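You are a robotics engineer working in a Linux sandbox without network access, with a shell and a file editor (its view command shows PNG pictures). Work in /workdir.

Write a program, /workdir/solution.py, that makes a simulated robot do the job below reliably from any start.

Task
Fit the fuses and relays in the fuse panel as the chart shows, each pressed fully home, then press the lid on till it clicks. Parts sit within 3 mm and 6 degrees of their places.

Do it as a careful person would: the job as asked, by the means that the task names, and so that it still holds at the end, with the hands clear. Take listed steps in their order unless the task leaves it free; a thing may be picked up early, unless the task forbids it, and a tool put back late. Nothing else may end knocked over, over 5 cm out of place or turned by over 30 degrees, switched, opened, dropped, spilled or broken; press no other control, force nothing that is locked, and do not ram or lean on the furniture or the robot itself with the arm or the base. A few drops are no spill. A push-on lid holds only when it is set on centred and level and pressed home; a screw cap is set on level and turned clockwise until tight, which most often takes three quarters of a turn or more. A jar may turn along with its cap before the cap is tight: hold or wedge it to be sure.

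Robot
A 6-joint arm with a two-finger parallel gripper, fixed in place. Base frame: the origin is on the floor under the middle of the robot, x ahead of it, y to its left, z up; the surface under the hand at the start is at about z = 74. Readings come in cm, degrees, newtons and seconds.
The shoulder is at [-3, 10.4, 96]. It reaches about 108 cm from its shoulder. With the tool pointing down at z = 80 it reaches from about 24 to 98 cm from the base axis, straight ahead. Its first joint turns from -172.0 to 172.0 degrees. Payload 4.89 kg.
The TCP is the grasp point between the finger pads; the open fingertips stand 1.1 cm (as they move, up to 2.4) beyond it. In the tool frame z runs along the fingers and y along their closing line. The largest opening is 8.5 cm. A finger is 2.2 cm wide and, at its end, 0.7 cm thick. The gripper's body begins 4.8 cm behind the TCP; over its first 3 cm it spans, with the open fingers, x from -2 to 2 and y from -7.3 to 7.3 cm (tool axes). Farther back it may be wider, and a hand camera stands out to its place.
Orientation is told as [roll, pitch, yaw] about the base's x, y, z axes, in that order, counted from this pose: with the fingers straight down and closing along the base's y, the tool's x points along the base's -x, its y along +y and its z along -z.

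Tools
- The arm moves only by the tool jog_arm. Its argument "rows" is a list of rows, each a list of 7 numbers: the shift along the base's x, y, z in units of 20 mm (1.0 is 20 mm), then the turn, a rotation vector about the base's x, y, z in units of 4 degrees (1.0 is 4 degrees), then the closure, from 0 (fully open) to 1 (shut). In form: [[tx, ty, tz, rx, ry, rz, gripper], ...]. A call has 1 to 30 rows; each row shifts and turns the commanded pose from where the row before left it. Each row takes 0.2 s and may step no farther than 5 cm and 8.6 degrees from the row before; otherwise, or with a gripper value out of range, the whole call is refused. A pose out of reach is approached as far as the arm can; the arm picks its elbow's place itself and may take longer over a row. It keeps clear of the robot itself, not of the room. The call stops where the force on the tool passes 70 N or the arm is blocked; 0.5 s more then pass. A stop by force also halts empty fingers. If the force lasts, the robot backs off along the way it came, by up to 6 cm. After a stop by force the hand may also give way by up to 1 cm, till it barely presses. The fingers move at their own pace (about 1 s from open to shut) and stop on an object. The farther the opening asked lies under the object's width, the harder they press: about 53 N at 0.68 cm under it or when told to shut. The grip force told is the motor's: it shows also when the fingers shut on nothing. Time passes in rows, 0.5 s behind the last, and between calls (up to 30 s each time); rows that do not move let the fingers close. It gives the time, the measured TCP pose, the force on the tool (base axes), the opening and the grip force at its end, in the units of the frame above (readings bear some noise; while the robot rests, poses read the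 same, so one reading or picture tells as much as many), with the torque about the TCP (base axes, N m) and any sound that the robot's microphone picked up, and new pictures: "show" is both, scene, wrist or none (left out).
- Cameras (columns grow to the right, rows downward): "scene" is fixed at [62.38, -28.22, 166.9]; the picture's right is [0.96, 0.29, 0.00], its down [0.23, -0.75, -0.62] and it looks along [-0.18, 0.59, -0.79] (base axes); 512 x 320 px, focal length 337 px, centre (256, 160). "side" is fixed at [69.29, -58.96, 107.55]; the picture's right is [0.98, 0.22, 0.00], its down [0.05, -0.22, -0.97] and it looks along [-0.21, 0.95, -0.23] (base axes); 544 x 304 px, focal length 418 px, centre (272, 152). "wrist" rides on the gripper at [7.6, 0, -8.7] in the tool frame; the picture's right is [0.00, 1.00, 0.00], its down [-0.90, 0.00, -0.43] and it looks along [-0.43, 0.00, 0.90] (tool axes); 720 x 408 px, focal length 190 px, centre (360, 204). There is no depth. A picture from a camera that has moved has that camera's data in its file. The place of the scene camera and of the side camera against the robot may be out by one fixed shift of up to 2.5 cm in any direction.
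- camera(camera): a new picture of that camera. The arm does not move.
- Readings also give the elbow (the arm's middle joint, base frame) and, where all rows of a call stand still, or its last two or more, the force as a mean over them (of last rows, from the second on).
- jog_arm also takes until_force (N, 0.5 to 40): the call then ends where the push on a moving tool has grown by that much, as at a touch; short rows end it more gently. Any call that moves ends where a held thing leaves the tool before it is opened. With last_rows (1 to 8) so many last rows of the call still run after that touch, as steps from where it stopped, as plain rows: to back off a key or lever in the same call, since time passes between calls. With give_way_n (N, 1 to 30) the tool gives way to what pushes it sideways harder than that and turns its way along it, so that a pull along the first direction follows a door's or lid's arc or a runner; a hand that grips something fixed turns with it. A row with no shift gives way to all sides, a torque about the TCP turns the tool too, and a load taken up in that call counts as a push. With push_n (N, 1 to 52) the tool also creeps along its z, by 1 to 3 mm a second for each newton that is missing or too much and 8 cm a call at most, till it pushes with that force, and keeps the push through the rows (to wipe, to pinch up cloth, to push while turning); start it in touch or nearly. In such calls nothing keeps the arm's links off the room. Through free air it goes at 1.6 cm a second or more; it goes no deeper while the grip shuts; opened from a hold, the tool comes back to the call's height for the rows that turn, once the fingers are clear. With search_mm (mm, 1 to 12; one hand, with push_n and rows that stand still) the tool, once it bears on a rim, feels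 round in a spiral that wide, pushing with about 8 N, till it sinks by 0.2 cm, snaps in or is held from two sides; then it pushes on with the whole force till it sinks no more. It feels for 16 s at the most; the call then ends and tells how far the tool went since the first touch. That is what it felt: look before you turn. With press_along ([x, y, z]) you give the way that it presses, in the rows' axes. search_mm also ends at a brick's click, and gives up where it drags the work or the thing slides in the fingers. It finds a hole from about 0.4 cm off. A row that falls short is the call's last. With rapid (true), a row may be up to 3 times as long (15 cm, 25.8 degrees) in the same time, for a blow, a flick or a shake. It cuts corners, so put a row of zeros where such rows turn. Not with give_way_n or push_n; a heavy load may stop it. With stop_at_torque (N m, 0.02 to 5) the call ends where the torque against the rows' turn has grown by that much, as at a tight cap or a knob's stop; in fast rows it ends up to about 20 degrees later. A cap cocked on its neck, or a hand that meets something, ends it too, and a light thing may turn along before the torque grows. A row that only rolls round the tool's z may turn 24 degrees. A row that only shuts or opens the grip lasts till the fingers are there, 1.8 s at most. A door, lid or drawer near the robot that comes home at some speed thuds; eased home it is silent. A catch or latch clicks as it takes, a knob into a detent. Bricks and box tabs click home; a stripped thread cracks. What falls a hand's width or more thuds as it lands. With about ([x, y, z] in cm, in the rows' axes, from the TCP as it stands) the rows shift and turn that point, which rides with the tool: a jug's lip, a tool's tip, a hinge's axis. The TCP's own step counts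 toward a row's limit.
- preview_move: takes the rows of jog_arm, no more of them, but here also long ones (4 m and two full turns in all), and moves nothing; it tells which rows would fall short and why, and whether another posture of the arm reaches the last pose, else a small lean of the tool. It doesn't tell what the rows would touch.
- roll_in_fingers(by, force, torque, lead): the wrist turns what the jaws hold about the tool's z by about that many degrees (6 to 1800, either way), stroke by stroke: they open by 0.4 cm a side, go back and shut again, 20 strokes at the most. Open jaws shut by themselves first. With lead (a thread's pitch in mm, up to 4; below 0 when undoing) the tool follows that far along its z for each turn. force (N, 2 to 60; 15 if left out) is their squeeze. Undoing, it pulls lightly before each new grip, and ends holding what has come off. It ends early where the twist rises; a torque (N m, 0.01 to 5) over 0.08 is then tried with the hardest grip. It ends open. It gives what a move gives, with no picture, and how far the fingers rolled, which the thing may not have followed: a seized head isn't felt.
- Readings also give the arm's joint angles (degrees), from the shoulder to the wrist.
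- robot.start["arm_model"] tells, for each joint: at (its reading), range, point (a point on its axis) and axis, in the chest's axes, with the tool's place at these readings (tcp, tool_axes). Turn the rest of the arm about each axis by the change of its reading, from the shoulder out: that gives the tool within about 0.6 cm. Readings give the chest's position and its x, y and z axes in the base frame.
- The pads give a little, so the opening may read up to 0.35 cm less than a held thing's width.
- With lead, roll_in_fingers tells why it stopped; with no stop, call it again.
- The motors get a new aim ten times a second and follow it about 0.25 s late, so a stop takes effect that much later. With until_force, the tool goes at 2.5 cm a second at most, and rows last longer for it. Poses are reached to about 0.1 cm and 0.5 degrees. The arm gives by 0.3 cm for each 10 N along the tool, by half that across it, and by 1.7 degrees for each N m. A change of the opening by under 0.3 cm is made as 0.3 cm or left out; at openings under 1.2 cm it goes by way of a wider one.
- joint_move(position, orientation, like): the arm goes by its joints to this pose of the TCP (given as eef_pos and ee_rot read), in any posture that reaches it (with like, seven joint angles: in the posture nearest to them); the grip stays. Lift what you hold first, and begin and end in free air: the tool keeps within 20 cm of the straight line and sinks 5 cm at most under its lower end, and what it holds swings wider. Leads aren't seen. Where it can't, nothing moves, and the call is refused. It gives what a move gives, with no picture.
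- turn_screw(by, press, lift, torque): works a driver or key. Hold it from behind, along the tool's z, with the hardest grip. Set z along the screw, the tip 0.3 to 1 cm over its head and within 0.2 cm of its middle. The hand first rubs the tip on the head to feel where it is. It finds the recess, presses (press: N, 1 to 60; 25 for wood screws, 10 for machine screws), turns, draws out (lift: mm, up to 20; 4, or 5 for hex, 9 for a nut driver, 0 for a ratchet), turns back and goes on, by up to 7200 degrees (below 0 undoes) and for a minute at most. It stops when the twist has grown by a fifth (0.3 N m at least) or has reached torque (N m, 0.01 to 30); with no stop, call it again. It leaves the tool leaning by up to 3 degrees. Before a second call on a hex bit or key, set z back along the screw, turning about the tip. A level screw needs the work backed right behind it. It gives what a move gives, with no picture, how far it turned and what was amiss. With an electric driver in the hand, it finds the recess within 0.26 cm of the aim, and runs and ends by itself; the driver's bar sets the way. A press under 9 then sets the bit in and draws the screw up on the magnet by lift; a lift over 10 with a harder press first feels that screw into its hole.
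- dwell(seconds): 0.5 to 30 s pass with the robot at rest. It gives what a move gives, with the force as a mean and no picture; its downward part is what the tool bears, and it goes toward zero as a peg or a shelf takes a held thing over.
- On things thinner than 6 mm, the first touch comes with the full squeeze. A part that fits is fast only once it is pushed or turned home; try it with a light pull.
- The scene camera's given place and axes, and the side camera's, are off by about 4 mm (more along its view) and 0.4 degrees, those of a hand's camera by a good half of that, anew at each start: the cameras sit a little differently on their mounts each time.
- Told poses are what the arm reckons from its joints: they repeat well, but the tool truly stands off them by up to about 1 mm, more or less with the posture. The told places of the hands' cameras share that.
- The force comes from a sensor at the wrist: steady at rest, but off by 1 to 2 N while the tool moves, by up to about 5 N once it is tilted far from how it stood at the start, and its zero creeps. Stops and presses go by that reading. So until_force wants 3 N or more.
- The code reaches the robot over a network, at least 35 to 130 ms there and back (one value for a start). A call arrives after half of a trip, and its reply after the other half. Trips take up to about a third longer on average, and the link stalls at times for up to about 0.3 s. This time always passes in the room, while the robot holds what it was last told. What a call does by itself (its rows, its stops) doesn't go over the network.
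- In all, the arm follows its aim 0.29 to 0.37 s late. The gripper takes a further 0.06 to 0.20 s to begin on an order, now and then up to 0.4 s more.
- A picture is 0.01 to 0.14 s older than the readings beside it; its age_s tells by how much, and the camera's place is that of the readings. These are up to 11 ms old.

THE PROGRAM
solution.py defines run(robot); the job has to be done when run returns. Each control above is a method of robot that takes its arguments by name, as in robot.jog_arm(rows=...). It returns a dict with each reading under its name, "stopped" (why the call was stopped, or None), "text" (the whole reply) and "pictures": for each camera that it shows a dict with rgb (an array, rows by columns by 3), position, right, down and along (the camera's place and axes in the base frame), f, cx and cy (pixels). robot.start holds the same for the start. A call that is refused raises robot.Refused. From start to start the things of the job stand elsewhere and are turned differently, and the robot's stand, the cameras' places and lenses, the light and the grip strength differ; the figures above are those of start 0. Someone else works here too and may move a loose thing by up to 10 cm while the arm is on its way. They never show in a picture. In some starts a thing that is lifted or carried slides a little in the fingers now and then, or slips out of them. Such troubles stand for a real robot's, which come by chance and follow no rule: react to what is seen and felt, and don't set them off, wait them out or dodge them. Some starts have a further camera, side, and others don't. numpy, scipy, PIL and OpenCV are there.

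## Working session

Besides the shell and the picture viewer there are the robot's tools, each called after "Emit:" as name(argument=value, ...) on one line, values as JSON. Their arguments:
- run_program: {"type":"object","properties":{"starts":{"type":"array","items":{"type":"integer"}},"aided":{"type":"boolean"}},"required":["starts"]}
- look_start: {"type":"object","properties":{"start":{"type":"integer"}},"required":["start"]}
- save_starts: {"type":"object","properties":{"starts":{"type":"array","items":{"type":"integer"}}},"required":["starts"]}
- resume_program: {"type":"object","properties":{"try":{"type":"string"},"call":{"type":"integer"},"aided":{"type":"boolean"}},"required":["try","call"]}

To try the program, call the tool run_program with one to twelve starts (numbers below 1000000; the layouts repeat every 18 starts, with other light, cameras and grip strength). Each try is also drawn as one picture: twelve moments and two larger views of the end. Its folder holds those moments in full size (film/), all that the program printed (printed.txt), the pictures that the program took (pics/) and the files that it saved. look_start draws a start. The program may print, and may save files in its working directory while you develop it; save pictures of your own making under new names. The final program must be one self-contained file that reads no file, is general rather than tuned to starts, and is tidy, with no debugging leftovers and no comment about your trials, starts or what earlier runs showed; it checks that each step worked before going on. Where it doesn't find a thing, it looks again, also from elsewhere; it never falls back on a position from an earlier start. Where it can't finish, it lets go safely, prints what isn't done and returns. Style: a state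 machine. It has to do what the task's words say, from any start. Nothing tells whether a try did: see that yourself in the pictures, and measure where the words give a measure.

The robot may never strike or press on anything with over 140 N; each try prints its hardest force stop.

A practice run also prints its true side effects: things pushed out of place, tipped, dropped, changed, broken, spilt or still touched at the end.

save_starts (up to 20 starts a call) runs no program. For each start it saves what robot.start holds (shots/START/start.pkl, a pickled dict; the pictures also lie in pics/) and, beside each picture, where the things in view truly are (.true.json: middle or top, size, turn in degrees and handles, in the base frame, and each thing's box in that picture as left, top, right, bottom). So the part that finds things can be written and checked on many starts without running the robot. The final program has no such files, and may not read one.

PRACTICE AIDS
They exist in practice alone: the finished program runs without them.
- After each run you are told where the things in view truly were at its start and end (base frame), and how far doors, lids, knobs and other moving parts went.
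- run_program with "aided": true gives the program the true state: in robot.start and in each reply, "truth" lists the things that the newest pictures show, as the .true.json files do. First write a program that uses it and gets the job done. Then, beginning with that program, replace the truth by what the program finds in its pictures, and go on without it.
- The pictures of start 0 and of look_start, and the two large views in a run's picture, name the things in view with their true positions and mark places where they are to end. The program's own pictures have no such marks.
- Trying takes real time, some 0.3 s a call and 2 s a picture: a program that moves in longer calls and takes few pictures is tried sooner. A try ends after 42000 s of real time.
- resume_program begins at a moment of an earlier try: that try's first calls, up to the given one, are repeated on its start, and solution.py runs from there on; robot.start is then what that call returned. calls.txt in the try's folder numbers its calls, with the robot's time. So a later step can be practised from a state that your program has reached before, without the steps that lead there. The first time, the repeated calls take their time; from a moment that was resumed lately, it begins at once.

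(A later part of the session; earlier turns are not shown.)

```bash
cd /workdir && ls && wc -l src/*.py && cat build.sh && cat src/10_head.py src/20_geometry.py src/30_models.py
```

```text
__pycache__
build.sh
dev
pics
runs
shots
solution.py
src
start0
v
   14 src/10_head.py
  156 src/20_geometry.py
  136 src/30_models.py
  277 src/40_vision.py
   92 src/45_finding.py
  144 src/47_parts.py
  179 src/50_arm.py
   62 src/55_scene.py
   30 src/60_looking.py
  143 src/65_planning.py
  287 src/70_job.py
 1520 total
#!/bin/bash
# ./build.sh [dev tails...]
cd /workdir; (for f in src/*.py "$@"; do cat $f; [ $f != src/10_head.py ] && echo; done) | cat -s > /tmp/s.py
python3 - <<'P'
import re
s=open('/tmp/s.py').read()
s=re.sub(r'\n+(?=(def |class |@dataclass|# -----.*\n# \w))',lambda m:'\n\n\n',s)
s=re.sub(r'(@dataclass[^\n]*)\n+',r'\1\n',s)
out=[];lines=s.split('\n');top=''
for i,l in enumerate(lines):
    if l and not l[0].isspace() and not l.startswith((')',']')):
        if top.startswith(('def ','class ')) and out[-1]=='' and out[-2]!='': out.append('')
        top=l
    out.append(l)
open('/workdir/solution.py','w').write('\n'.join(out).rstrip()+'\n')
P
python3 -m py_compile solution.py && wc -l solution.py
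"""Fit the fuses and relays in the fuse panel as the chart shows, then press the lid on.

Everything is found with the hand camera by fitting box models to its pictures. A lying part is
taken with a slanted hand and stood upright (a fuse in the rack, a relay on its pins), taken
again from above, lined up over its socket and pressed home. Lengths are in cm, angles in
degrees, forces in N; a pose is a 4x4 matrix.
"""
import itertools
from dataclasses import dataclass, field

import cv2
import numpy as np
from scipy.spatial.transform import Rotation


# ---------------------------------------------------------------------------------------------
# Geometry
# ---------------------------------------------------------------------------------------------

X, Y, Z = np.eye(3)


def unit(v):
    v = np.asarray(v, float)
    return v / np.maximum(np.linalg.norm(v, axis=-1, keepdims=True), 1e-12)


def cross(a, b):
    return np.array([a[1] * b[2] - a[2] * b[1], a[2] * b[0] - a[0] * b[2], a[0] * b[1] - a[1] * b[0]])


def pose(axes=None, place=None):
    T = np.eye(4)
    if axes is not None:
        T[:3, :3] = axes
    if place is not None:
        T[:3, 3] = place
    return T


def shift(x=0.0, y=0.0, z=0.0):
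    return pose(place=(x, y, z))


def turn(axis, degrees):
    return pose(cv2.Rodrigues(unit(axis) * np.radians(degrees))[0])


def screw(step):
    """The pose for a small step: three shifts, then a rotation vector."""
    return pose(cv2.Rodrigues(np.radians(np.asarray(step[3:], float)))[0], step[:3])


def inverse(T):
    return pose(T[:3, :3].T, -T[:3, :3].T @ T[:3, 3])


def apply(T, points):
    return np.asarray(points, float) @ T[:3, :3].T + T[:3, 3]


def rotation_between(A, B):
    """The rotation vector, in base axes, that turns pose A's axes into B's."""
    return Rotation.from_matrix(B[:3, :3] @ A[:3, :3].T).as_rotvec(degrees=True)


def gap_between(A, B):
    """How far two poses are apart: (distance, angle)."""
    return np.linalg.norm(A[:3, 3] - B[:3, 3]), np.linalg.norm(rotation_between(A, B))


def blend(A, B, share):
    spin = screw(np.r_[0, 0, 0, share * rotation_between(A, B)])
    return pose(spin[:3, :3] @ A[:3, :3], A[:3, 3] + share * (B[:3, 3] - A[:3, 3]))


def bearing(v):
    return np.degrees(np.arctan2(v[1], v[0]))


def angle_between(a, b):
    return np.degrees(np.arccos(np.clip(unit(a) @ unit(b), -1, 1)))


def wrap(degrees):
    return (degrees + 180) % 360 - 180


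SIGNS = np.array(list(itertools.product((-1, 1), repeat=3)), float)


class Boxes:
    """A set of oriented boxes, each with a margin that others have to keep from it."""

    def __init__(self, axes=(), middle=(), half=(), margin=0.0):
        self.axes = np.reshape(np.asarray(axes, float), (-1, 3, 3))
        self.middle = np.reshape(np.asarray(middle, float), (-1, 3))
        self.half = np.reshape(np.asarray(half, float), (-1, 3))
        self.margin = np.zeros(len(self.half)) + margin

    @staticmethod
    def of(*spans, margin=0.0):
        """Upright boxes from spans (x0, x1, y0, y1, z0, z1)."""
        spans = np.reshape(np.asarray(spans, float), (-1, 3, 2))
        return Boxes([np.eye(3)] * len(spans), spans.mean(2), np.ptp(spans, axis=2) / 2, margin)

    def __len__(self):
        return len(self.half)

    def __getitem__(self, which):
        return Boxes(self.axes[which], self.middle[which], self.half[which], self.margin[which])

    def __add__(self, other):
        return Boxes(*(np.concatenate([getattr(self, name), getattr(other, name)])
                       for name in ("axes", "middle", "half", "margin")))

    def at(self, T, margin=0.0):
        return Boxes(T[:3, :3] @ self.axes, apply(T, self.middle), self.half, self.margin + margin)

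    def above(self, z):
        """The boxes that reach over this height, the upright ones cut off there."""
        cut = np.where(self.axes[:, 2, 2] > 0.999, np.maximum(z - self.middle[:, 2] + self.half[:, 2], 0), 0)
        step = np.outer(cut / 2, Z)
        return Boxes(self.axes, self.middle + step, self.half - step, self.margin)[self.half[:, 2] > cut / 2]

    def corners(self):
        return self.middle[:, None] + np.einsum("kij,knj->kni", self.axes, SIGNS * self.half[:, None])

    def distance(self, points):
        """The distance from each point to the nearest box."""
        local = np.einsum("nkj,kji->nki", np.reshape(points, (-1, 1, 3)) - self.middle, self.axes)
        outside = np.linalg.norm(np.maximum(abs(local) - self.half, 0), axis=2)
        return outside.min(1, initial=np.inf)

    def hide(self, eye, points, reach=1.0):
        """Which of the sight lines from the eye to the points (or reach times as far) hit a box."""
        if not len(self) or not len(points):
            return np.zeros(len(points), bool)
        start = np.einsum("kj,kji->ki", eye - self.middle, self.axes)[:, None]
        ray = (points - eye) @ self.axes
        ray = np.where(abs(ray) < 1e-9, 1e-9, ray)
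        half = np.maximum(self.half - 0.04, 0.005)[:, None]
        near, far = (-half - start) / ray, (half - start) / ray
        enter, leave = np.minimum(near, far).max(2), np.maximum(near, far).min(2)
        return ((enter < leave) & (enter < reach) & (leave > 0)).any(0)

    def clearance(self, other, limit=2.0):
        """The least room between these boxes and the others, less their margins (at most limit)."""
        if not len(self) or not len(other):
            return limit
        offset = other.middle[None] - self.middle[:, None]
        margin = self.margin[:, None] + other.margin[None]
        local = np.einsum("abj,bji->abi", offset, other.axes)
        rough = np.linalg.norm(np.maximum(abs(local) - other.half, 0), axis=2)
        a, b = np.nonzero(rough - np.linalg.norm(self.half, axis=1)[:, None] - margin < limit)
        if not len(a):
            return limit
        mine, theirs = self.axes[a].transpose(0, 2, 1), other.axes[b].transpose(0, 2, 1)
        crossed = np.cross(mine[:, :, None], theirs[:, None]).reshape(-1, 9, 3)
        lines = unit(np.concatenate([mine, theirs, crossed, offset[a, b, None]], 1))
        room = (abs(lines @ offset[a, b, :, None])
                - abs(lines @ self.axes[a]) @ self.half[a, :, None]
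                - abs(lines @ other.axes[b]) @ other.half[b, :, None])[..., 0]
        room[np.linalg.norm(lines, axis=2) < 0.5] = -np.inf
        return min(limit, (room.max(1) - margin[a, b]).min())



def lowest(boxes):
    return boxes.corners()[..., 2].min()

# ---------------------------------------------------------------------------------------------
# Models of the things and of the hand
# ---------------------------------------------------------------------------------------------

def block(x, y, half_x, half_y, low, high):
    return x - half_x, x + half_x, y - half_y, y + half_y, low, high


def rim(x, y, half_x, half_y, z):
    """The four edges of a level rectangle."""
    ring = [(x + i * half_x, y + j * half_y, z) for i, j in ((-1, -1), (1, -1), (1, 1), (-1, 1))]
    return list(zip(ring, ring[1:] + ring[:1]))


def outline(x, y, half_x, half_y, low, high):
    """The twelve edges of a block."""
    bottom, top = rim(x, y, half_x, half_y, low), rim(x, y, half_x, half_y, high)
    return bottom + top + [(a[0], b[0]) for a, b in zip(bottom, top)]


class Shape:
    """A thing's solid boxes, and points along the edges that show in a picture."""

    def __init__(self, solids, edges, spacing):
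        self.solid = Boxes.of(*solids)
        points, ways = [], []
        for a, b in np.array(edges, float):
            length = np.linalg.norm(b - a) - 0.24
            count = int(np.ceil(length / spacing)) if length > 0.1 else 0
            for k in range(count):
                points.append(a + unit(b - a) * (0.12 + length * (k + 0.5) / count))
                ways.append(unit(b - a))
        self.points, self.ways = np.array(points), np.array(ways)


class PartShape(Shape):
    """A fuse or relay: z runs from the pins to the head, and is 0 where they leave the body."""

    def __init__(self, size, pins, pin_length, folds):
        self.size, self.pin_length = np.array(size), pin_length
        self.alike = [turn(Z, 360 * k / folds) for k in range(folds)]
        self.middle = np.array([0, 0, size[2] / 2])
        bevel = 0.025
        edges = outline(0, 0, size[0] / 2 - bevel, size[1] / 2 - bevel, bevel, size[2] - bevel)
        for x, y, half_x, half_y in pins:
            across = np.array([half_x, 0, 0] if half_x > half_y else [0, half_y, 0])
            root, end = np.array([x, y, 0]), np.array([x, y, -pin_length])
            edges += [(root - across, end - across), (root + across, end + across),
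                      (end - across, end + across)]
        solids = [block(0, 0, size[0] / 2, size[1] / 2, 0, size[2])]
        super().__init__(solids + [block(*pin, -pin_length, 0) for pin in pins], edges, 0.2)
        self.blocks = Boxes.of(*solids, *(block(x, y, max(half_x, 0.15), max(half_y, 0.15), -pin_length, 0)
                                          for x, y, half_x, half_y in pins))

    def mismatch(self, A, B):
        """The angle between two poses of the part, where turns that look alike count as the same."""
        return min(gap_between(A @ way, B)[1] for way in self.alike)


FUSE = PartShape((2.92, 0.89, 2.16), [(-0.82, 0, 0.4, 0.04), (0.82, 0, 0.4, 0.04)], 1.27, 2)
RELAY = PartShape((2.8, 2.8, 2.6), [(-0.84, 0, 0.04, 0.315), (0.84, 0, 0.04, 0.315),
                                    (0, -0.84, 0.04, 0.315), (0, 0.84, 0.315, 0.04)], 1.15, 4)
COLOURS = {FUSE: ("red", "orange", "yellow", "green", "blue"),
           RELAY: ("black", "brown", "purple", "white")}

# The panel's frame: x to the right and y to the back as seen from its front, z 0 on the table.
SOCKET_TOP, SOCKET_FLOOR, DECK, LID_SEAT = 4.73, 4.27, 2.9, 2.05
SOCKETS = ([(FUSE, (i - 2.5) * 3.6, y) for y in (-4.6, -1.0) for i in range(6)]
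           + [(RELAY, (i - 1.5) * 5.4, 3.6) for i in range(4)])
SOCKET_HALF = {FUSE: (1.75, 0.8), RELAY: (1.75, 1.75)}
PANEL = Shape(
    [block(0, 0, 14.5, 7.5, 0, 0.6), block(0, 0, 12.14, 7.16, 0.6, LID_SEAT),
     block(0, 0, 11.7, 6.72, LID_SEAT, DECK)]
    + [block(0, y, 10.75, 0.8, DECK, SOCKET_TOP) for y in (-4.6, -1.0)]
    + [block(x, y, 1.75, 1.75, DECK, SOCKET_TOP) for shape, x, y in SOCKETS if shape is RELAY]
    + [block(x, y, 0.75, 0.75, 0.6, 1.4) for x in (-13.2, 13.2) for y in (-6.5, 6.5)]
    + [block(x, 8.6, 0.7, 1.5, 0.5, 2.0) for x in (-4, 0)],
    [edge for shape, x, y in SOCKETS if shape is RELAY for edge in rim(x, y, 1.75, 1.75, SOCKET_TOP)]
    + rim(0, -4.6, 10.75, 0.8, SOCKET_TOP) + rim(0, -1.0, 10.75, 0.8, SOCKET_TOP)
    + rim(0, 0, 11.7, 6.72, DECK) + rim(0, 0, 12.14, 7.16, LID_SEAT), 0.35)

RACK_TOP = 1.7
RACK_SLOTS = [(i * 4.22, j * 3.4) for j in (-1.5, -0.5, 0.5, 1.5) for i in (-1, 0, 1)]
FUSE_RACK = Shape(
    [block(0, 0, 5.96, 6.45, 0, RACK_TOP), block(0, 0, 5.98, 8.5, 0, 0.3)]
    + [block(0, y, 0.75, 0.75, 0.3, 1.1) for y in (-7.5, 7.5)],
    [edge for x, y in RACK_SLOTS for edge in rim(x, y, 1.35, 0.125, RACK_TOP)]
    + rim(0, 0, 5.96, 6.45, RACK_TOP), 0.35)
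RELAY_RACK = Shape(
    [block(0, 0, 9.78, 2.2, 0, 1.6), block(0, 0, 11.8, 2.22, 0, 0.3)]
    + [block(x, 0, 0.75, 0.75, 0.3, 1.1) for x in (-10.8, 10.8)],
    [edge for i in range(4) for edge in rim((i - 1.5) * 4.8, 0, 1.02, 1.24, 1.6)]
    + rim(0, 0, 9.78, 2.2, 1.6), 0.4)
RACKS_ON_PANEL = {FUSE_RACK: shift(25.0), RELAY_RACK: shift(-28.0, -4.5)}

LID_TOP, RIB_TOP = 5.35, 7.0
LID = Shape([block(0, 0, 12.1, 7.1, 0, LID_TOP), block(0, 0, 3.15, 0.5, LID_TOP, RIB_TOP)],
            outline(0, 0, 12.08, 7.09, 0, LID_TOP) + outline(0, 0, 3.13, 0.48, LID_TOP, RIB_TOP), 0.5)

# The chart's frame: x to the right and y up its face from the middle of its lower edge.
CHART_FACE = shift(z=0.42) @ turn(X, 60)
CHART_CELLS = ([((i - 2.5) * 6.04, y, 2.63, 1.7) for y in (8.57, 14.12) for i in range(6)]
               + [((i - 1.5) * 8.98, 21.19, 3.53, 3.22) for i in range(4)])
CHART = Shape([block(0, 15, 21, 15, -0.5, 0)],
              rim(0, 15.03, 21.03, 15.03, 0) + [e for cell in CHART_CELLS for e in rim(*cell, 0)], 1.0)
CHART_LEG = Boxes.of(block(0, 10.5, 21, 9, 0, 2), block(0, 14, 21, 5.5, 0, 14))

FULL_GAP = 8.5


def tip_length(gap):
    """How far the fingertips stand beyond the TCP: the linkage swings them forward as they shut."""
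    return np.sqrt(5.749 ** 2 - (gap / 2 - 0.57) ** 2) - 3.36


def finger_boxes(gap):
    tip, side = tip_length(gap), gap / 2
    elbow = 5.9 + 1.45 * np.sqrt(gap / FULL_GAP)
    parts = [((-1.1, 1.1, side, side + 0.75, tip - 3.75, tip), 0.0),
             ((-0.7, 0.7, side + 0.75, side + 1.45, tip - 3.9, tip - 0.6), 0.0),
             ((-1.45, 1.45, side + 0.1, side + 3.3, tip - 5.6, tip - 3.75), 0.2),
             ((-2.0, 2.0, side + 0.1, elbow, -9.6, tip - 5.6), 0.4)]
    boxes = Boxes.of(*(span for span, _ in parts), margin=[margin for _, margin in parts])
    return boxes + boxes.at(turn(Z, 180))


PALM = Boxes.of((-2.0, 2.0, -4.2, 4.2, -10, -4.8), (-3.75, 3.75, -3.75, 3.75, -20, -9.8),
                (-5.7, -3.3, -1.7, 1.7, -12.4, -8.2), margin=0.5)
CAMERA_HOUSING = Boxes.of((-1.3, 1.3, -1.5, 1.5, -2.6, 0.1), (-5.0, -1.3, -0.6, 0.6, -2.4, -1.2),
                          margin=0.6).at(shift(7.6, 0, -8.7) @ turn(Y, -25.4))


def hand_boxes(gap):
    return finger_boxes(gap) + PALM + CAMERA_HOUSING
```

```bash
cd /workdir && cat src/40_vision.py src/45_finding.py
```

```text
# ---------------------------------------------------------------------------------------------
# Fitting models to pictures
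# ---------------------------------------------------------------------------------------------

# For each colour: its hue, how far that may stray, and the chroma from which it counts.
HUES = {"red": (1, 9, 0.13), "orange": (31, 13, 0.17), "brown": (21, 8, 0.14), "yellow": (57, 10, 0.13),
        "green": (130, 20, 0.11), "blue": (222, 10, 0.2), "purple": (268, 16, 0.12)}


class Lens:
    """What is known of the hand camera: its told place on the tool and its true offset from that."""

    def __init__(self, start):
        model = start["arm_model"]
        tool = pose(np.transpose(model["tool_axes"]), start["eef_pos"])
        self.mount = inverse(tool) @ self.told_pose(start["pictures"]["wrist"])
        self.offset = np.eye(4)

    @staticmethod
    def told_pose(picture):
        axes = np.transpose([picture[name] for name in ("right", "down", "along")])
        return pose(Rotation.from_matrix(axes).as_matrix(), picture["position"])


class View:
    """A picture from the hand camera."""

    def __init__(self, lens, picture, gap):
        self.lens, self.gap = lens, gap
        self.rgb = np.asarray(picture["rgb"], np.float32)
        self.f, self.centre = picture["f"], np.array([picture["cx"], picture["cy"]])
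        self.size = np.array(self.rgb.shape[1::-1])
        self.told = lens.told_pose(picture)
        self.tool = self.told @ inverse(lens.mount)
        self.hand = (finger_boxes(gap) + PALM[:1]).at(self.tool)
        self.maps = {}

    @property
    def camera(self):
        return self.told @ self.lens.offset

    @property
    def eye(self):
        return self.camera[:3, 3]

    def project(self, points):
        local = apply(inverse(self.camera), points)
        return local[..., :2] / np.maximum(local[..., 2:], 0.05) * self.f + self.centre

    def onto_level(self, pixels, z):
        """Where the sight lines through these pixels meet the level plane at z."""
        flat = (np.asarray(pixels, float) - self.centre) / self.f
        rays = np.concatenate([flat, np.ones_like(flat[..., :1])], -1) @ self.camera[:3, :3].T
        return self.eye + rays * (z - self.eye[2]) / np.minimum(rays[..., 2:], -1e-3)

    def shows(self, points, screens=Boxes(), border=4):
        """Which of the points are in the picture and not behind the hand or the screens."""
        points = np.reshape(points, (-1, 3))
        pixels = self.project(points)
        seen = ((pixels > border) & (pixels < self.size - border)).all(1)
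        seen[seen] = ~(screens + self.hand).hide(self.eye, points[seen])
        return seen

    def sample(self, image, pixels):
        """The image's values at an array (rows by columns by 2) of pixel places."""
        pixels = np.asarray(pixels - 0.5, np.float32)
        return cv2.remap(image, pixels[..., 0], pixels[..., 1], cv2.INTER_CUBIC,
                         borderMode=cv2.BORDER_REPLICATE)

    def cover(self, boxes, grow=0):
        """A mask of the pixels that the boxes take up."""
        mask = np.zeros(self.rgb.shape[:2], np.uint8)
        first, second = np.triu_indices(8, 1)
        for corners in apply(inverse(self.camera), boxes.corners()):
            a, b = corners[first], corners[second]
            cut = (a[:, 2] > 1) != (b[:, 2] > 1)
            crossings = a[cut] + (b[cut] - a[cut]) * (1 - a[cut, 2:]) / (b[cut, 2:] - a[cut, 2:])
            front = np.vstack([corners[corners[:, 2] > 1], crossings])
            if len(front):
                pixels = front[:, :2] / front[:, 2:] * self.f + self.centre - 0.5
                cv2.fillConvexPoly(mask, cv2.convexHull(np.round(pixels).astype(np.int32)), 1)
        return cv2.dilate(mask, np.ones((2 * grow + 1,) * 2, np.uint8)) > 0

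    def likeness(self, name):
        """A map from 0 to 1 of how well each pixel fits this colour."""
        if name not in self.maps:
            self.maps[name] = colour_likeness(cv2.GaussianBlur(self.rgb, (0, 0), 0.6), name)
        return self.maps[name]

    def evidence(self, name, points, screens):
        """The likeness of a colour at an array of points, and whether each point shows."""
        pixels = self.project(points).astype(np.float32) - 0.5
        free = np.float32(~self.cover(self.hand + screens, 1))
        return [cv2.remap(image, pixels[..., 0], pixels[..., 1], cv2.INTER_LINEAR)
                for image in (self.likeness(name), free)]


def ramp(value, zero, one):
    return np.clip((value - zero) / (one - zero), 0, 1)


def colour_likeness(rgb, name):
    hue, saturation, value = cv2.split(cv2.cvtColor(np.float32(rgb / 255), cv2.COLOR_RGB2HSV))
    chroma = saturation * value
    if name in HUES:
        middle, width, least = HUES[name]
        strong = np.maximum(ramp(chroma, least, least + 0.08), ramp(saturation, 0.4, 0.55) * ramp(value, 0.08, 0.15))
        return strong * ramp(abs(wrap(hue - middle)), width + 5, width)
    if name in ("black", "white"):
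        small = cv2.resize(np.uint8(value * 255), None, fx=0.25, fy=0.25, interpolation=cv2.INTER_AREA)
        around = cv2.resize(cv2.medianBlur(small, 31), value.shape[::-1]) / np.float32(255) + 0.02
        if name == "black":
            return ramp(value / around, 0.9, 0.65) * ramp(chroma, 0.1, 0.06)
        return np.maximum(ramp(value / around, 1.1, 1.35), ramp(value, 0.85, 0.95)) * ramp(saturation, 0.2, 0.12)
    return {"light": ramp(value, 0.25, 0.8),
            "vivid": ramp(saturation, 0.2, 0.45) * ramp(value, 0.1, 0.2),
            "dark": ramp(value, 0.55, 0.25) * ramp(chroma, 0.15, 0.08),
            "paper": ramp(value, 0.5, 0.75) * ramp(saturation, 0.3, 0.15)}[name]


class EdgeSamples:
    """The contrast across each visible edge point of a model, up to reach pixels either way."""
    STEP = 0.5

    def __init__(self, shape, T, view, screens, reach):
        points = apply(T, shape.points)
        seen = view.shows(points, screens + shape.solid.at(T))
        self.view, self.index, self.points = view, np.nonzero(seen)[0], points[seen]
        axes = view.camera[:3, :3]
        local = (self.points - view.eye) @ axes
        plane = np.cross(local, shape.ways[seen] @ T[:3, :3].T @ axes)
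        size = np.maximum(np.linalg.norm(plane[:, :2], axis=1, keepdims=True), 1e-6)
        across = plane[:, :2] / size
        self.pull = (plane / size * view.f / local[:, 2:]) @ axes.T
        self.weight = np.linalg.norm(plane, axis=1) / np.linalg.norm(local, axis=1)
        self.offsets = np.arange(-reach, reach + 1e-6, self.STEP)
        self.contrast = np.zeros((0, len(self.offsets)))
        if seen.any():
            steps = np.arange(-reach - self.STEP, reach + self.STEP + 1e-6, self.STEP)
            line = view.project(self.points)[:, None] + steps[:, None] * across[:, None]
            along = (across[:, ::-1] * (-1, 1))[:, None]
            profile = sum(view.sample(view.rgb, line + k * along) for k in (-1, 0, 1)) / 3
            self.contrast = np.linalg.norm(profile[:, 2:] - profile[:, :-2], axis=2)

    def slopes(self, frame):
        """How the edge points move across their edges for a small screw step in this frame."""
        moment = np.cross(self.points - frame[:3, 3], self.pull) * np.pi / 180
        return np.hstack([self.pull @ frame[:3, :3], moment @ frame[:3, :3]])

    def ridges(self):
        """The contrast on a scale up to 1, in which a strong edge is no broader than a weak one."""
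        if not len(self.contrast):
            return self.contrast
        top = cv2.dilate(self.contrast, np.ones((1, 7), np.uint8)) + 1e-6
        return (self.contrast / top) ** 3 * ramp(top, 5, 25)

    def nearest(self):
        """For each point the offset of the likeliest edge, and how clear that edge is (0 to 1)."""
        c = self.contrast
        peak = (c[:, 1:-1] >= c[:, :-2]) & (c[:, 1:-1] > c[:, 2:])
        merit = peak * c[:, 1:-1] * np.exp(-(self.offsets[1:-1] / self.offsets[-1]) ** 2 * 1.5)
        rows, best = np.arange(len(c)), merit.argmax(1) + 1
        before, top, after = c[rows, best - 1], c[rows, best], c[rows, best + 1]
        fine = 0.5 * (before - after) / np.minimum(before - 2 * top + after, -1e-6)
        found = merit.max(1, initial=0) > 0
        return self.offsets[best] + self.STEP * np.clip(fine, -1, 1), found * ramp(top, 5, 25)


@dataclass
class Fit:
    """A model's pose as fitted, and the share of each visible edge point that the pictures bear out."""
    pose: np.ndarray
    index: np.ndarray
    borne: np.ndarray
    weight: np.ndarray

    def support(self, which=None):
        weight = self.weight if which is None else self.weight * which[self.index]
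        return float(weight @ self.borne / (weight.sum() + 3))


def fit_edges(shape, guess, views, spread, screens=Boxes(), axes=None, reaches=(6, 3)):
    """Move a model from a guessed pose onto the edges in the views.

    spread holds the guess's uncertainty along and about the given axes (the base's if left out).
    For each of the reaches, poses are drawn and the best are kept; least squares then finish.
    """
    spread = np.array(spread, float)
    frame = pose(axes, apply(guess, shape.solid.middle[0]))
    relative = inverse(frame) @ guess
    step = np.zeros(6)
    dice = np.random.default_rng(0)

    def look(reach):
        T = frame @ screw(step) @ relative
        samples = [EdgeSamples(shape, T, view, screens, reach) for view in views]
        here = frame @ shift(*step[:3])
        return (T, samples, np.vstack([s.slopes(here) for s in samples]),
                np.concatenate([s.weight for s in samples]))

    for reach in reaches:
        _, samples, slopes, weight = look(reach)
        if len(weight) < 10:
            break
        table = np.pad(np.vstack([s.ridges() for s in samples]), ((0, 0), (1, 1))) * weight[:, None]
        stiffness = slopes.T @ slopes / len(slopes) / (0.35 * reach) ** 2 + np.diag(spread ** -2)
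        scatter, best = np.linalg.cholesky(np.linalg.inv(stiffness)), np.zeros(6)
        for scale in (1.0, 0.6, 0.35, 0.2):
            tries = best + np.vstack([np.zeros(6), scale * dice.standard_normal((200, 6)) @ scatter.T])
            column = np.clip((tries @ slopes.T + reach) / EdgeSamples.STEP + 1.5, 0, table.shape[1] - 1)
            merit = table[np.arange(len(table)), column.astype(int)].sum(1) / weight.sum()
            best = tries[np.argmax(merit - 0.01 * (((step + tries) / spread) ** 2).sum(1))]
        step += best
    for reach in (2.5, 2.0, 2.0):
        _, samples, slopes, weight = look(reach)
        offset, clear = np.hstack([s.nearest() for s in samples])
        step += robust_step(slopes, offset, weight * clear, step, spread)
    T, samples, _, weight = look(2.0)
    offset, clear = np.hstack([s.nearest() for s in samples])
    return Fit(T, np.concatenate([s.index for s in samples]), clear * np.exp(-offset ** 2), weight)


def robust_step(slopes, offset, weight, so_far, spread, widths=(1.2, 0.7, 0.5)):
    """The step that best explains the edge offsets, given the way gone so far and its spread."""
    step = np.zeros(len(spread))
    for width in widths:
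        trust = weight / (1 + ((offset - slopes @ step) / width) ** 2)
        step = np.linalg.solve(slopes.T @ (slopes * trust[:, None]) + np.diag(spread ** -2),
                               slopes.T @ (offset * trust) - so_far / spread ** 2)
    return step


def probe_scores(view, image, points, places):
    """The mean of an image under a set of points, for each place that the set is moved to."""
    camera = view.camera
    local = ((points @ camera[:3, :3]).astype(np.float32)[None]
             + ((places - view.eye) @ camera[:3, :3]).astype(np.float32)[:, None])
    scale = view.f / np.maximum(local[..., 2], 0.05)
    column = np.clip(local[..., 0] * scale + (view.centre[0] + 1), 0, view.size[0] + 1).astype(np.int32)
    row = np.clip(local[..., 1] * scale + (view.centre[1] + 1), 0, view.size[1] + 1).astype(np.int32)
    return image[row, column].mean(1)


def coarse_search(views, probes, turns, places, keep=4, apart=3.0, screens=Boxes()):
    """The likeliest poses of a thing, from where its colours should and should not show.

    probes holds (colour, points in the thing's frame, weight); every turn is tried at every place.
    """
    scores = np.zeros((len(turns), len(places)))
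    for view in views:
        hidden = view.cover(view.hand + screens)
        for colour, points, weight in probes:
            neutral = 0.3 if weight > 0 else 0.7
            image = np.pad(np.where(hidden, neutral, view.likeness(colour)), 1, constant_values=neutral)
            for k, T in enumerate(turns):
                scores[k] += weight * probe_scores(view, image, apply(T, points), places)
    found = []
    for flat in np.argsort(-scores, axis=None)[:2000]:
        k, n = np.unravel_index(flat, scores.shape)
        T = shift(*places[n]) @ turns[k]
        if all(d > apart or a > 25 for d, a in (gap_between(T, other) for other in found)):
            found.append(T)
            if len(found) == keep:
                break
    return found


def grid(middle, reach, step):
    """Places on a level disc."""
    line = np.arange(-np.floor(reach / step), reach / step + 1e-6) * step
    return np.array([(x, y, 0) for x in line for y in line if np.hypot(x, y) <= reach + 1e-6]) + middle


def level_points(xs, ys, z):
    return np.array([(x, y, z) for x in xs for y in ys], float)


# ---------------------------------------------------------------------------------------------
# Finding the panel, the chart and the lid
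# ---------------------------------------------------------------------------------------------

PANEL_PROBES = [
    ("light", np.array([(x, y, SOCKET_TOP) for _, x, y in SOCKETS]), 1.0),
    ("light", np.vstack([level_points((21, 25, 29), (-4, 0, 4), RACK_TOP),
                         level_points((-32.8, -28, -23.2), (-4.5,), 1.6)]), 0.5),
    ("light", np.vstack([level_points((-9, -5.4, -1.8, 1.8, 5.4, 9), (-2.8, 0.8, -6.6), 3.4),
                         level_points((-5.4, 0, 5.4), (3.6,), 3.4)]), -1.5)]
CHART_PROBES = [
    ("vivid", apply(CHART_FACE, [(x + k * 2.0, y, 0) for x, y, _, _ in CHART_CELLS[:12] for k in (-1, 1)]), 1.0),
    ("paper", apply(CHART_FACE, np.vstack([level_points((-19.5, 19.5), (1.5, 8.5, 14, 21, 28), 0),
                                           level_points((-15, -9, 9, 15), (4.5, 11.3, 17), 0)])), 1.0)]
LID_PROBES = [
    ("dark", np.vstack([level_points((-11.2, -5.5, 0, 5.5, 11.2), (-6.2, 6.2), z) for z in (0.6, 4.7)]
                       + [level_points((-11.2, 11.2), (0,), z) for z in (0.6, 4.7)]), 1.0),
    ("dark", np.vstack([level_points((-10, -3, 3, 10), (-8.6, 8.6), z) for z in (0, LID_TOP)]
                       + [level_points((-13.6, 13.6), (-5, 0, 5), z) for z in (0, LID_TOP)]), -1.0)]


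def yaws(first, last, step):
    return [turn(Z, yaw) for yaw in np.arange(first, last, step)]


def best_fit(shape, guesses, views, spread, screens=Boxes(), reaches=(10, 5, 3)):
    return max((fit_edges(shape, T, views, spread, screens, reaches=reaches) for T in guesses),
               key=Fit.support)


def find_panel(views, middle):
    guesses = coarse_search(views, PANEL_PROBES, yaws(0, 360, 6), grid(middle, 42, 1.2), keep=4, apart=2.0)
    return best_fit(PANEL, guesses, views, (1.0, 1.0, 0.4, 0.05, 0.05, 4))


def find_chart(views, panel):
    heading = bearing(panel[:3, 0])
    guesses = coarse_search(views, CHART_PROBES, yaws(heading - 60, heading + 61, 4),
                            grid(apply(panel, (0, 25, 0)), 28, 1.0), keep=3, apart=2.0)
    return best_fit(CHART, [T @ CHART_FACE for T in guesses], views, (1.0, 1.0, 0.2, 0.3, 0.3, 3))


def find_lid(views, middle, reach, screens):
    guesses = coarse_search(views, LID_PROBES, yaws(0, 180, 6), grid(middle, reach, 1.2), keep=5,
                            screens=screens)
    return best_fit(LID, guesses, views, (1.2, 1.2, 0.15, 0.05, 0.05, 5), screens)



def calibrate(lens, views, panel, height_spread):
    """Fit the panel's pose and the camera's true place on the hand together; gives the pose."""
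    things = {PANEL: np.eye(4), **RACKS_ON_PANEL}
    spread = np.array([1, 1, height_spread, 0.02, 0.02, 2, 0.3, 0.3, 0.5, 0.3, 0.3, 0.3])
    gone = np.zeros(12)
    alone = [fit_edges(PANEL, panel, [view], (0.8, 0.8, 0.6, 0.3, 0.3, 1.5), reaches=(10, 5, 3)).pose
             for view in views]
    for sweep in range(5):
        rows = []
        for (view, own), (shape, relative) in itertools.product(zip(views, alone), things.items()):
            if sweep > 0 or shape is PANEL:
                T = (panel if sweep else own) @ relative
                edges = EdgeSamples(shape, T, view, PANEL.solid.at(T @ inverse(relative)), 2.5)
                offset, clear = edges.nearest()
                offset += ((edges.points - apply(panel @ relative, shape.points[edges.index])) * edges.pull).sum(1)
                rows.append(np.c_[edges.slopes(panel), -edges.slopes(view.camera), offset, clear * edges.weight])
        rows = np.vstack(rows)
        step = robust_step(rows[:, :12], rows[:, 12], 0.1 * rows[:, 13], gone, spread, (20, 5, 1.2, 0.7, 0.5))
        panel, lens.offset, gone = panel @ screw(step[:6]), lens.offset @ screw(step[6:]), gone + step
    return panel


def read_chart(view, chart):
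    """The colour that the chart shows for each socket (None where it is hidden or unclear)."""
    def colour_at(points):
        points = apply(chart, points)
        shown = view.shows(points, border=2)
        if shown.mean() > 0.5:
            return np.median(view.sample(view.rgb, view.project(points[shown])[None])[0], 0)

    paper, wanted = colour_at(level_points(np.arange(-15, 16, 6), (11.3, 17), 0)), []
    for (shape, _, _), (x, y, half_x, half_y) in zip(SOCKETS, CHART_CELLS):
        edge_x, edge_y = half_x - 0.5, half_y - 0.45
        rgb = colour_at(level_points((x - edge_x, x + edge_x), np.linspace(y - edge_y, y + edge_y, 7), 0))
        if rgb is None or paper is None:
            wanted.append(None)
        elif shape is RELAY and np.ptp(rgb / paper) < 0.2:
            wanted.append("black" if (rgb / paper).mean() < 0.65 else "white")
        else:
            likes = {name: colour_likeness(rgb[None, None], name)[0, 0] for name in COLOURS[shape] if name in HUES}
            wanted.append(max(likes, key=likes.get) if max(likes.values()) > 0.5 else None)
    return wanted
```

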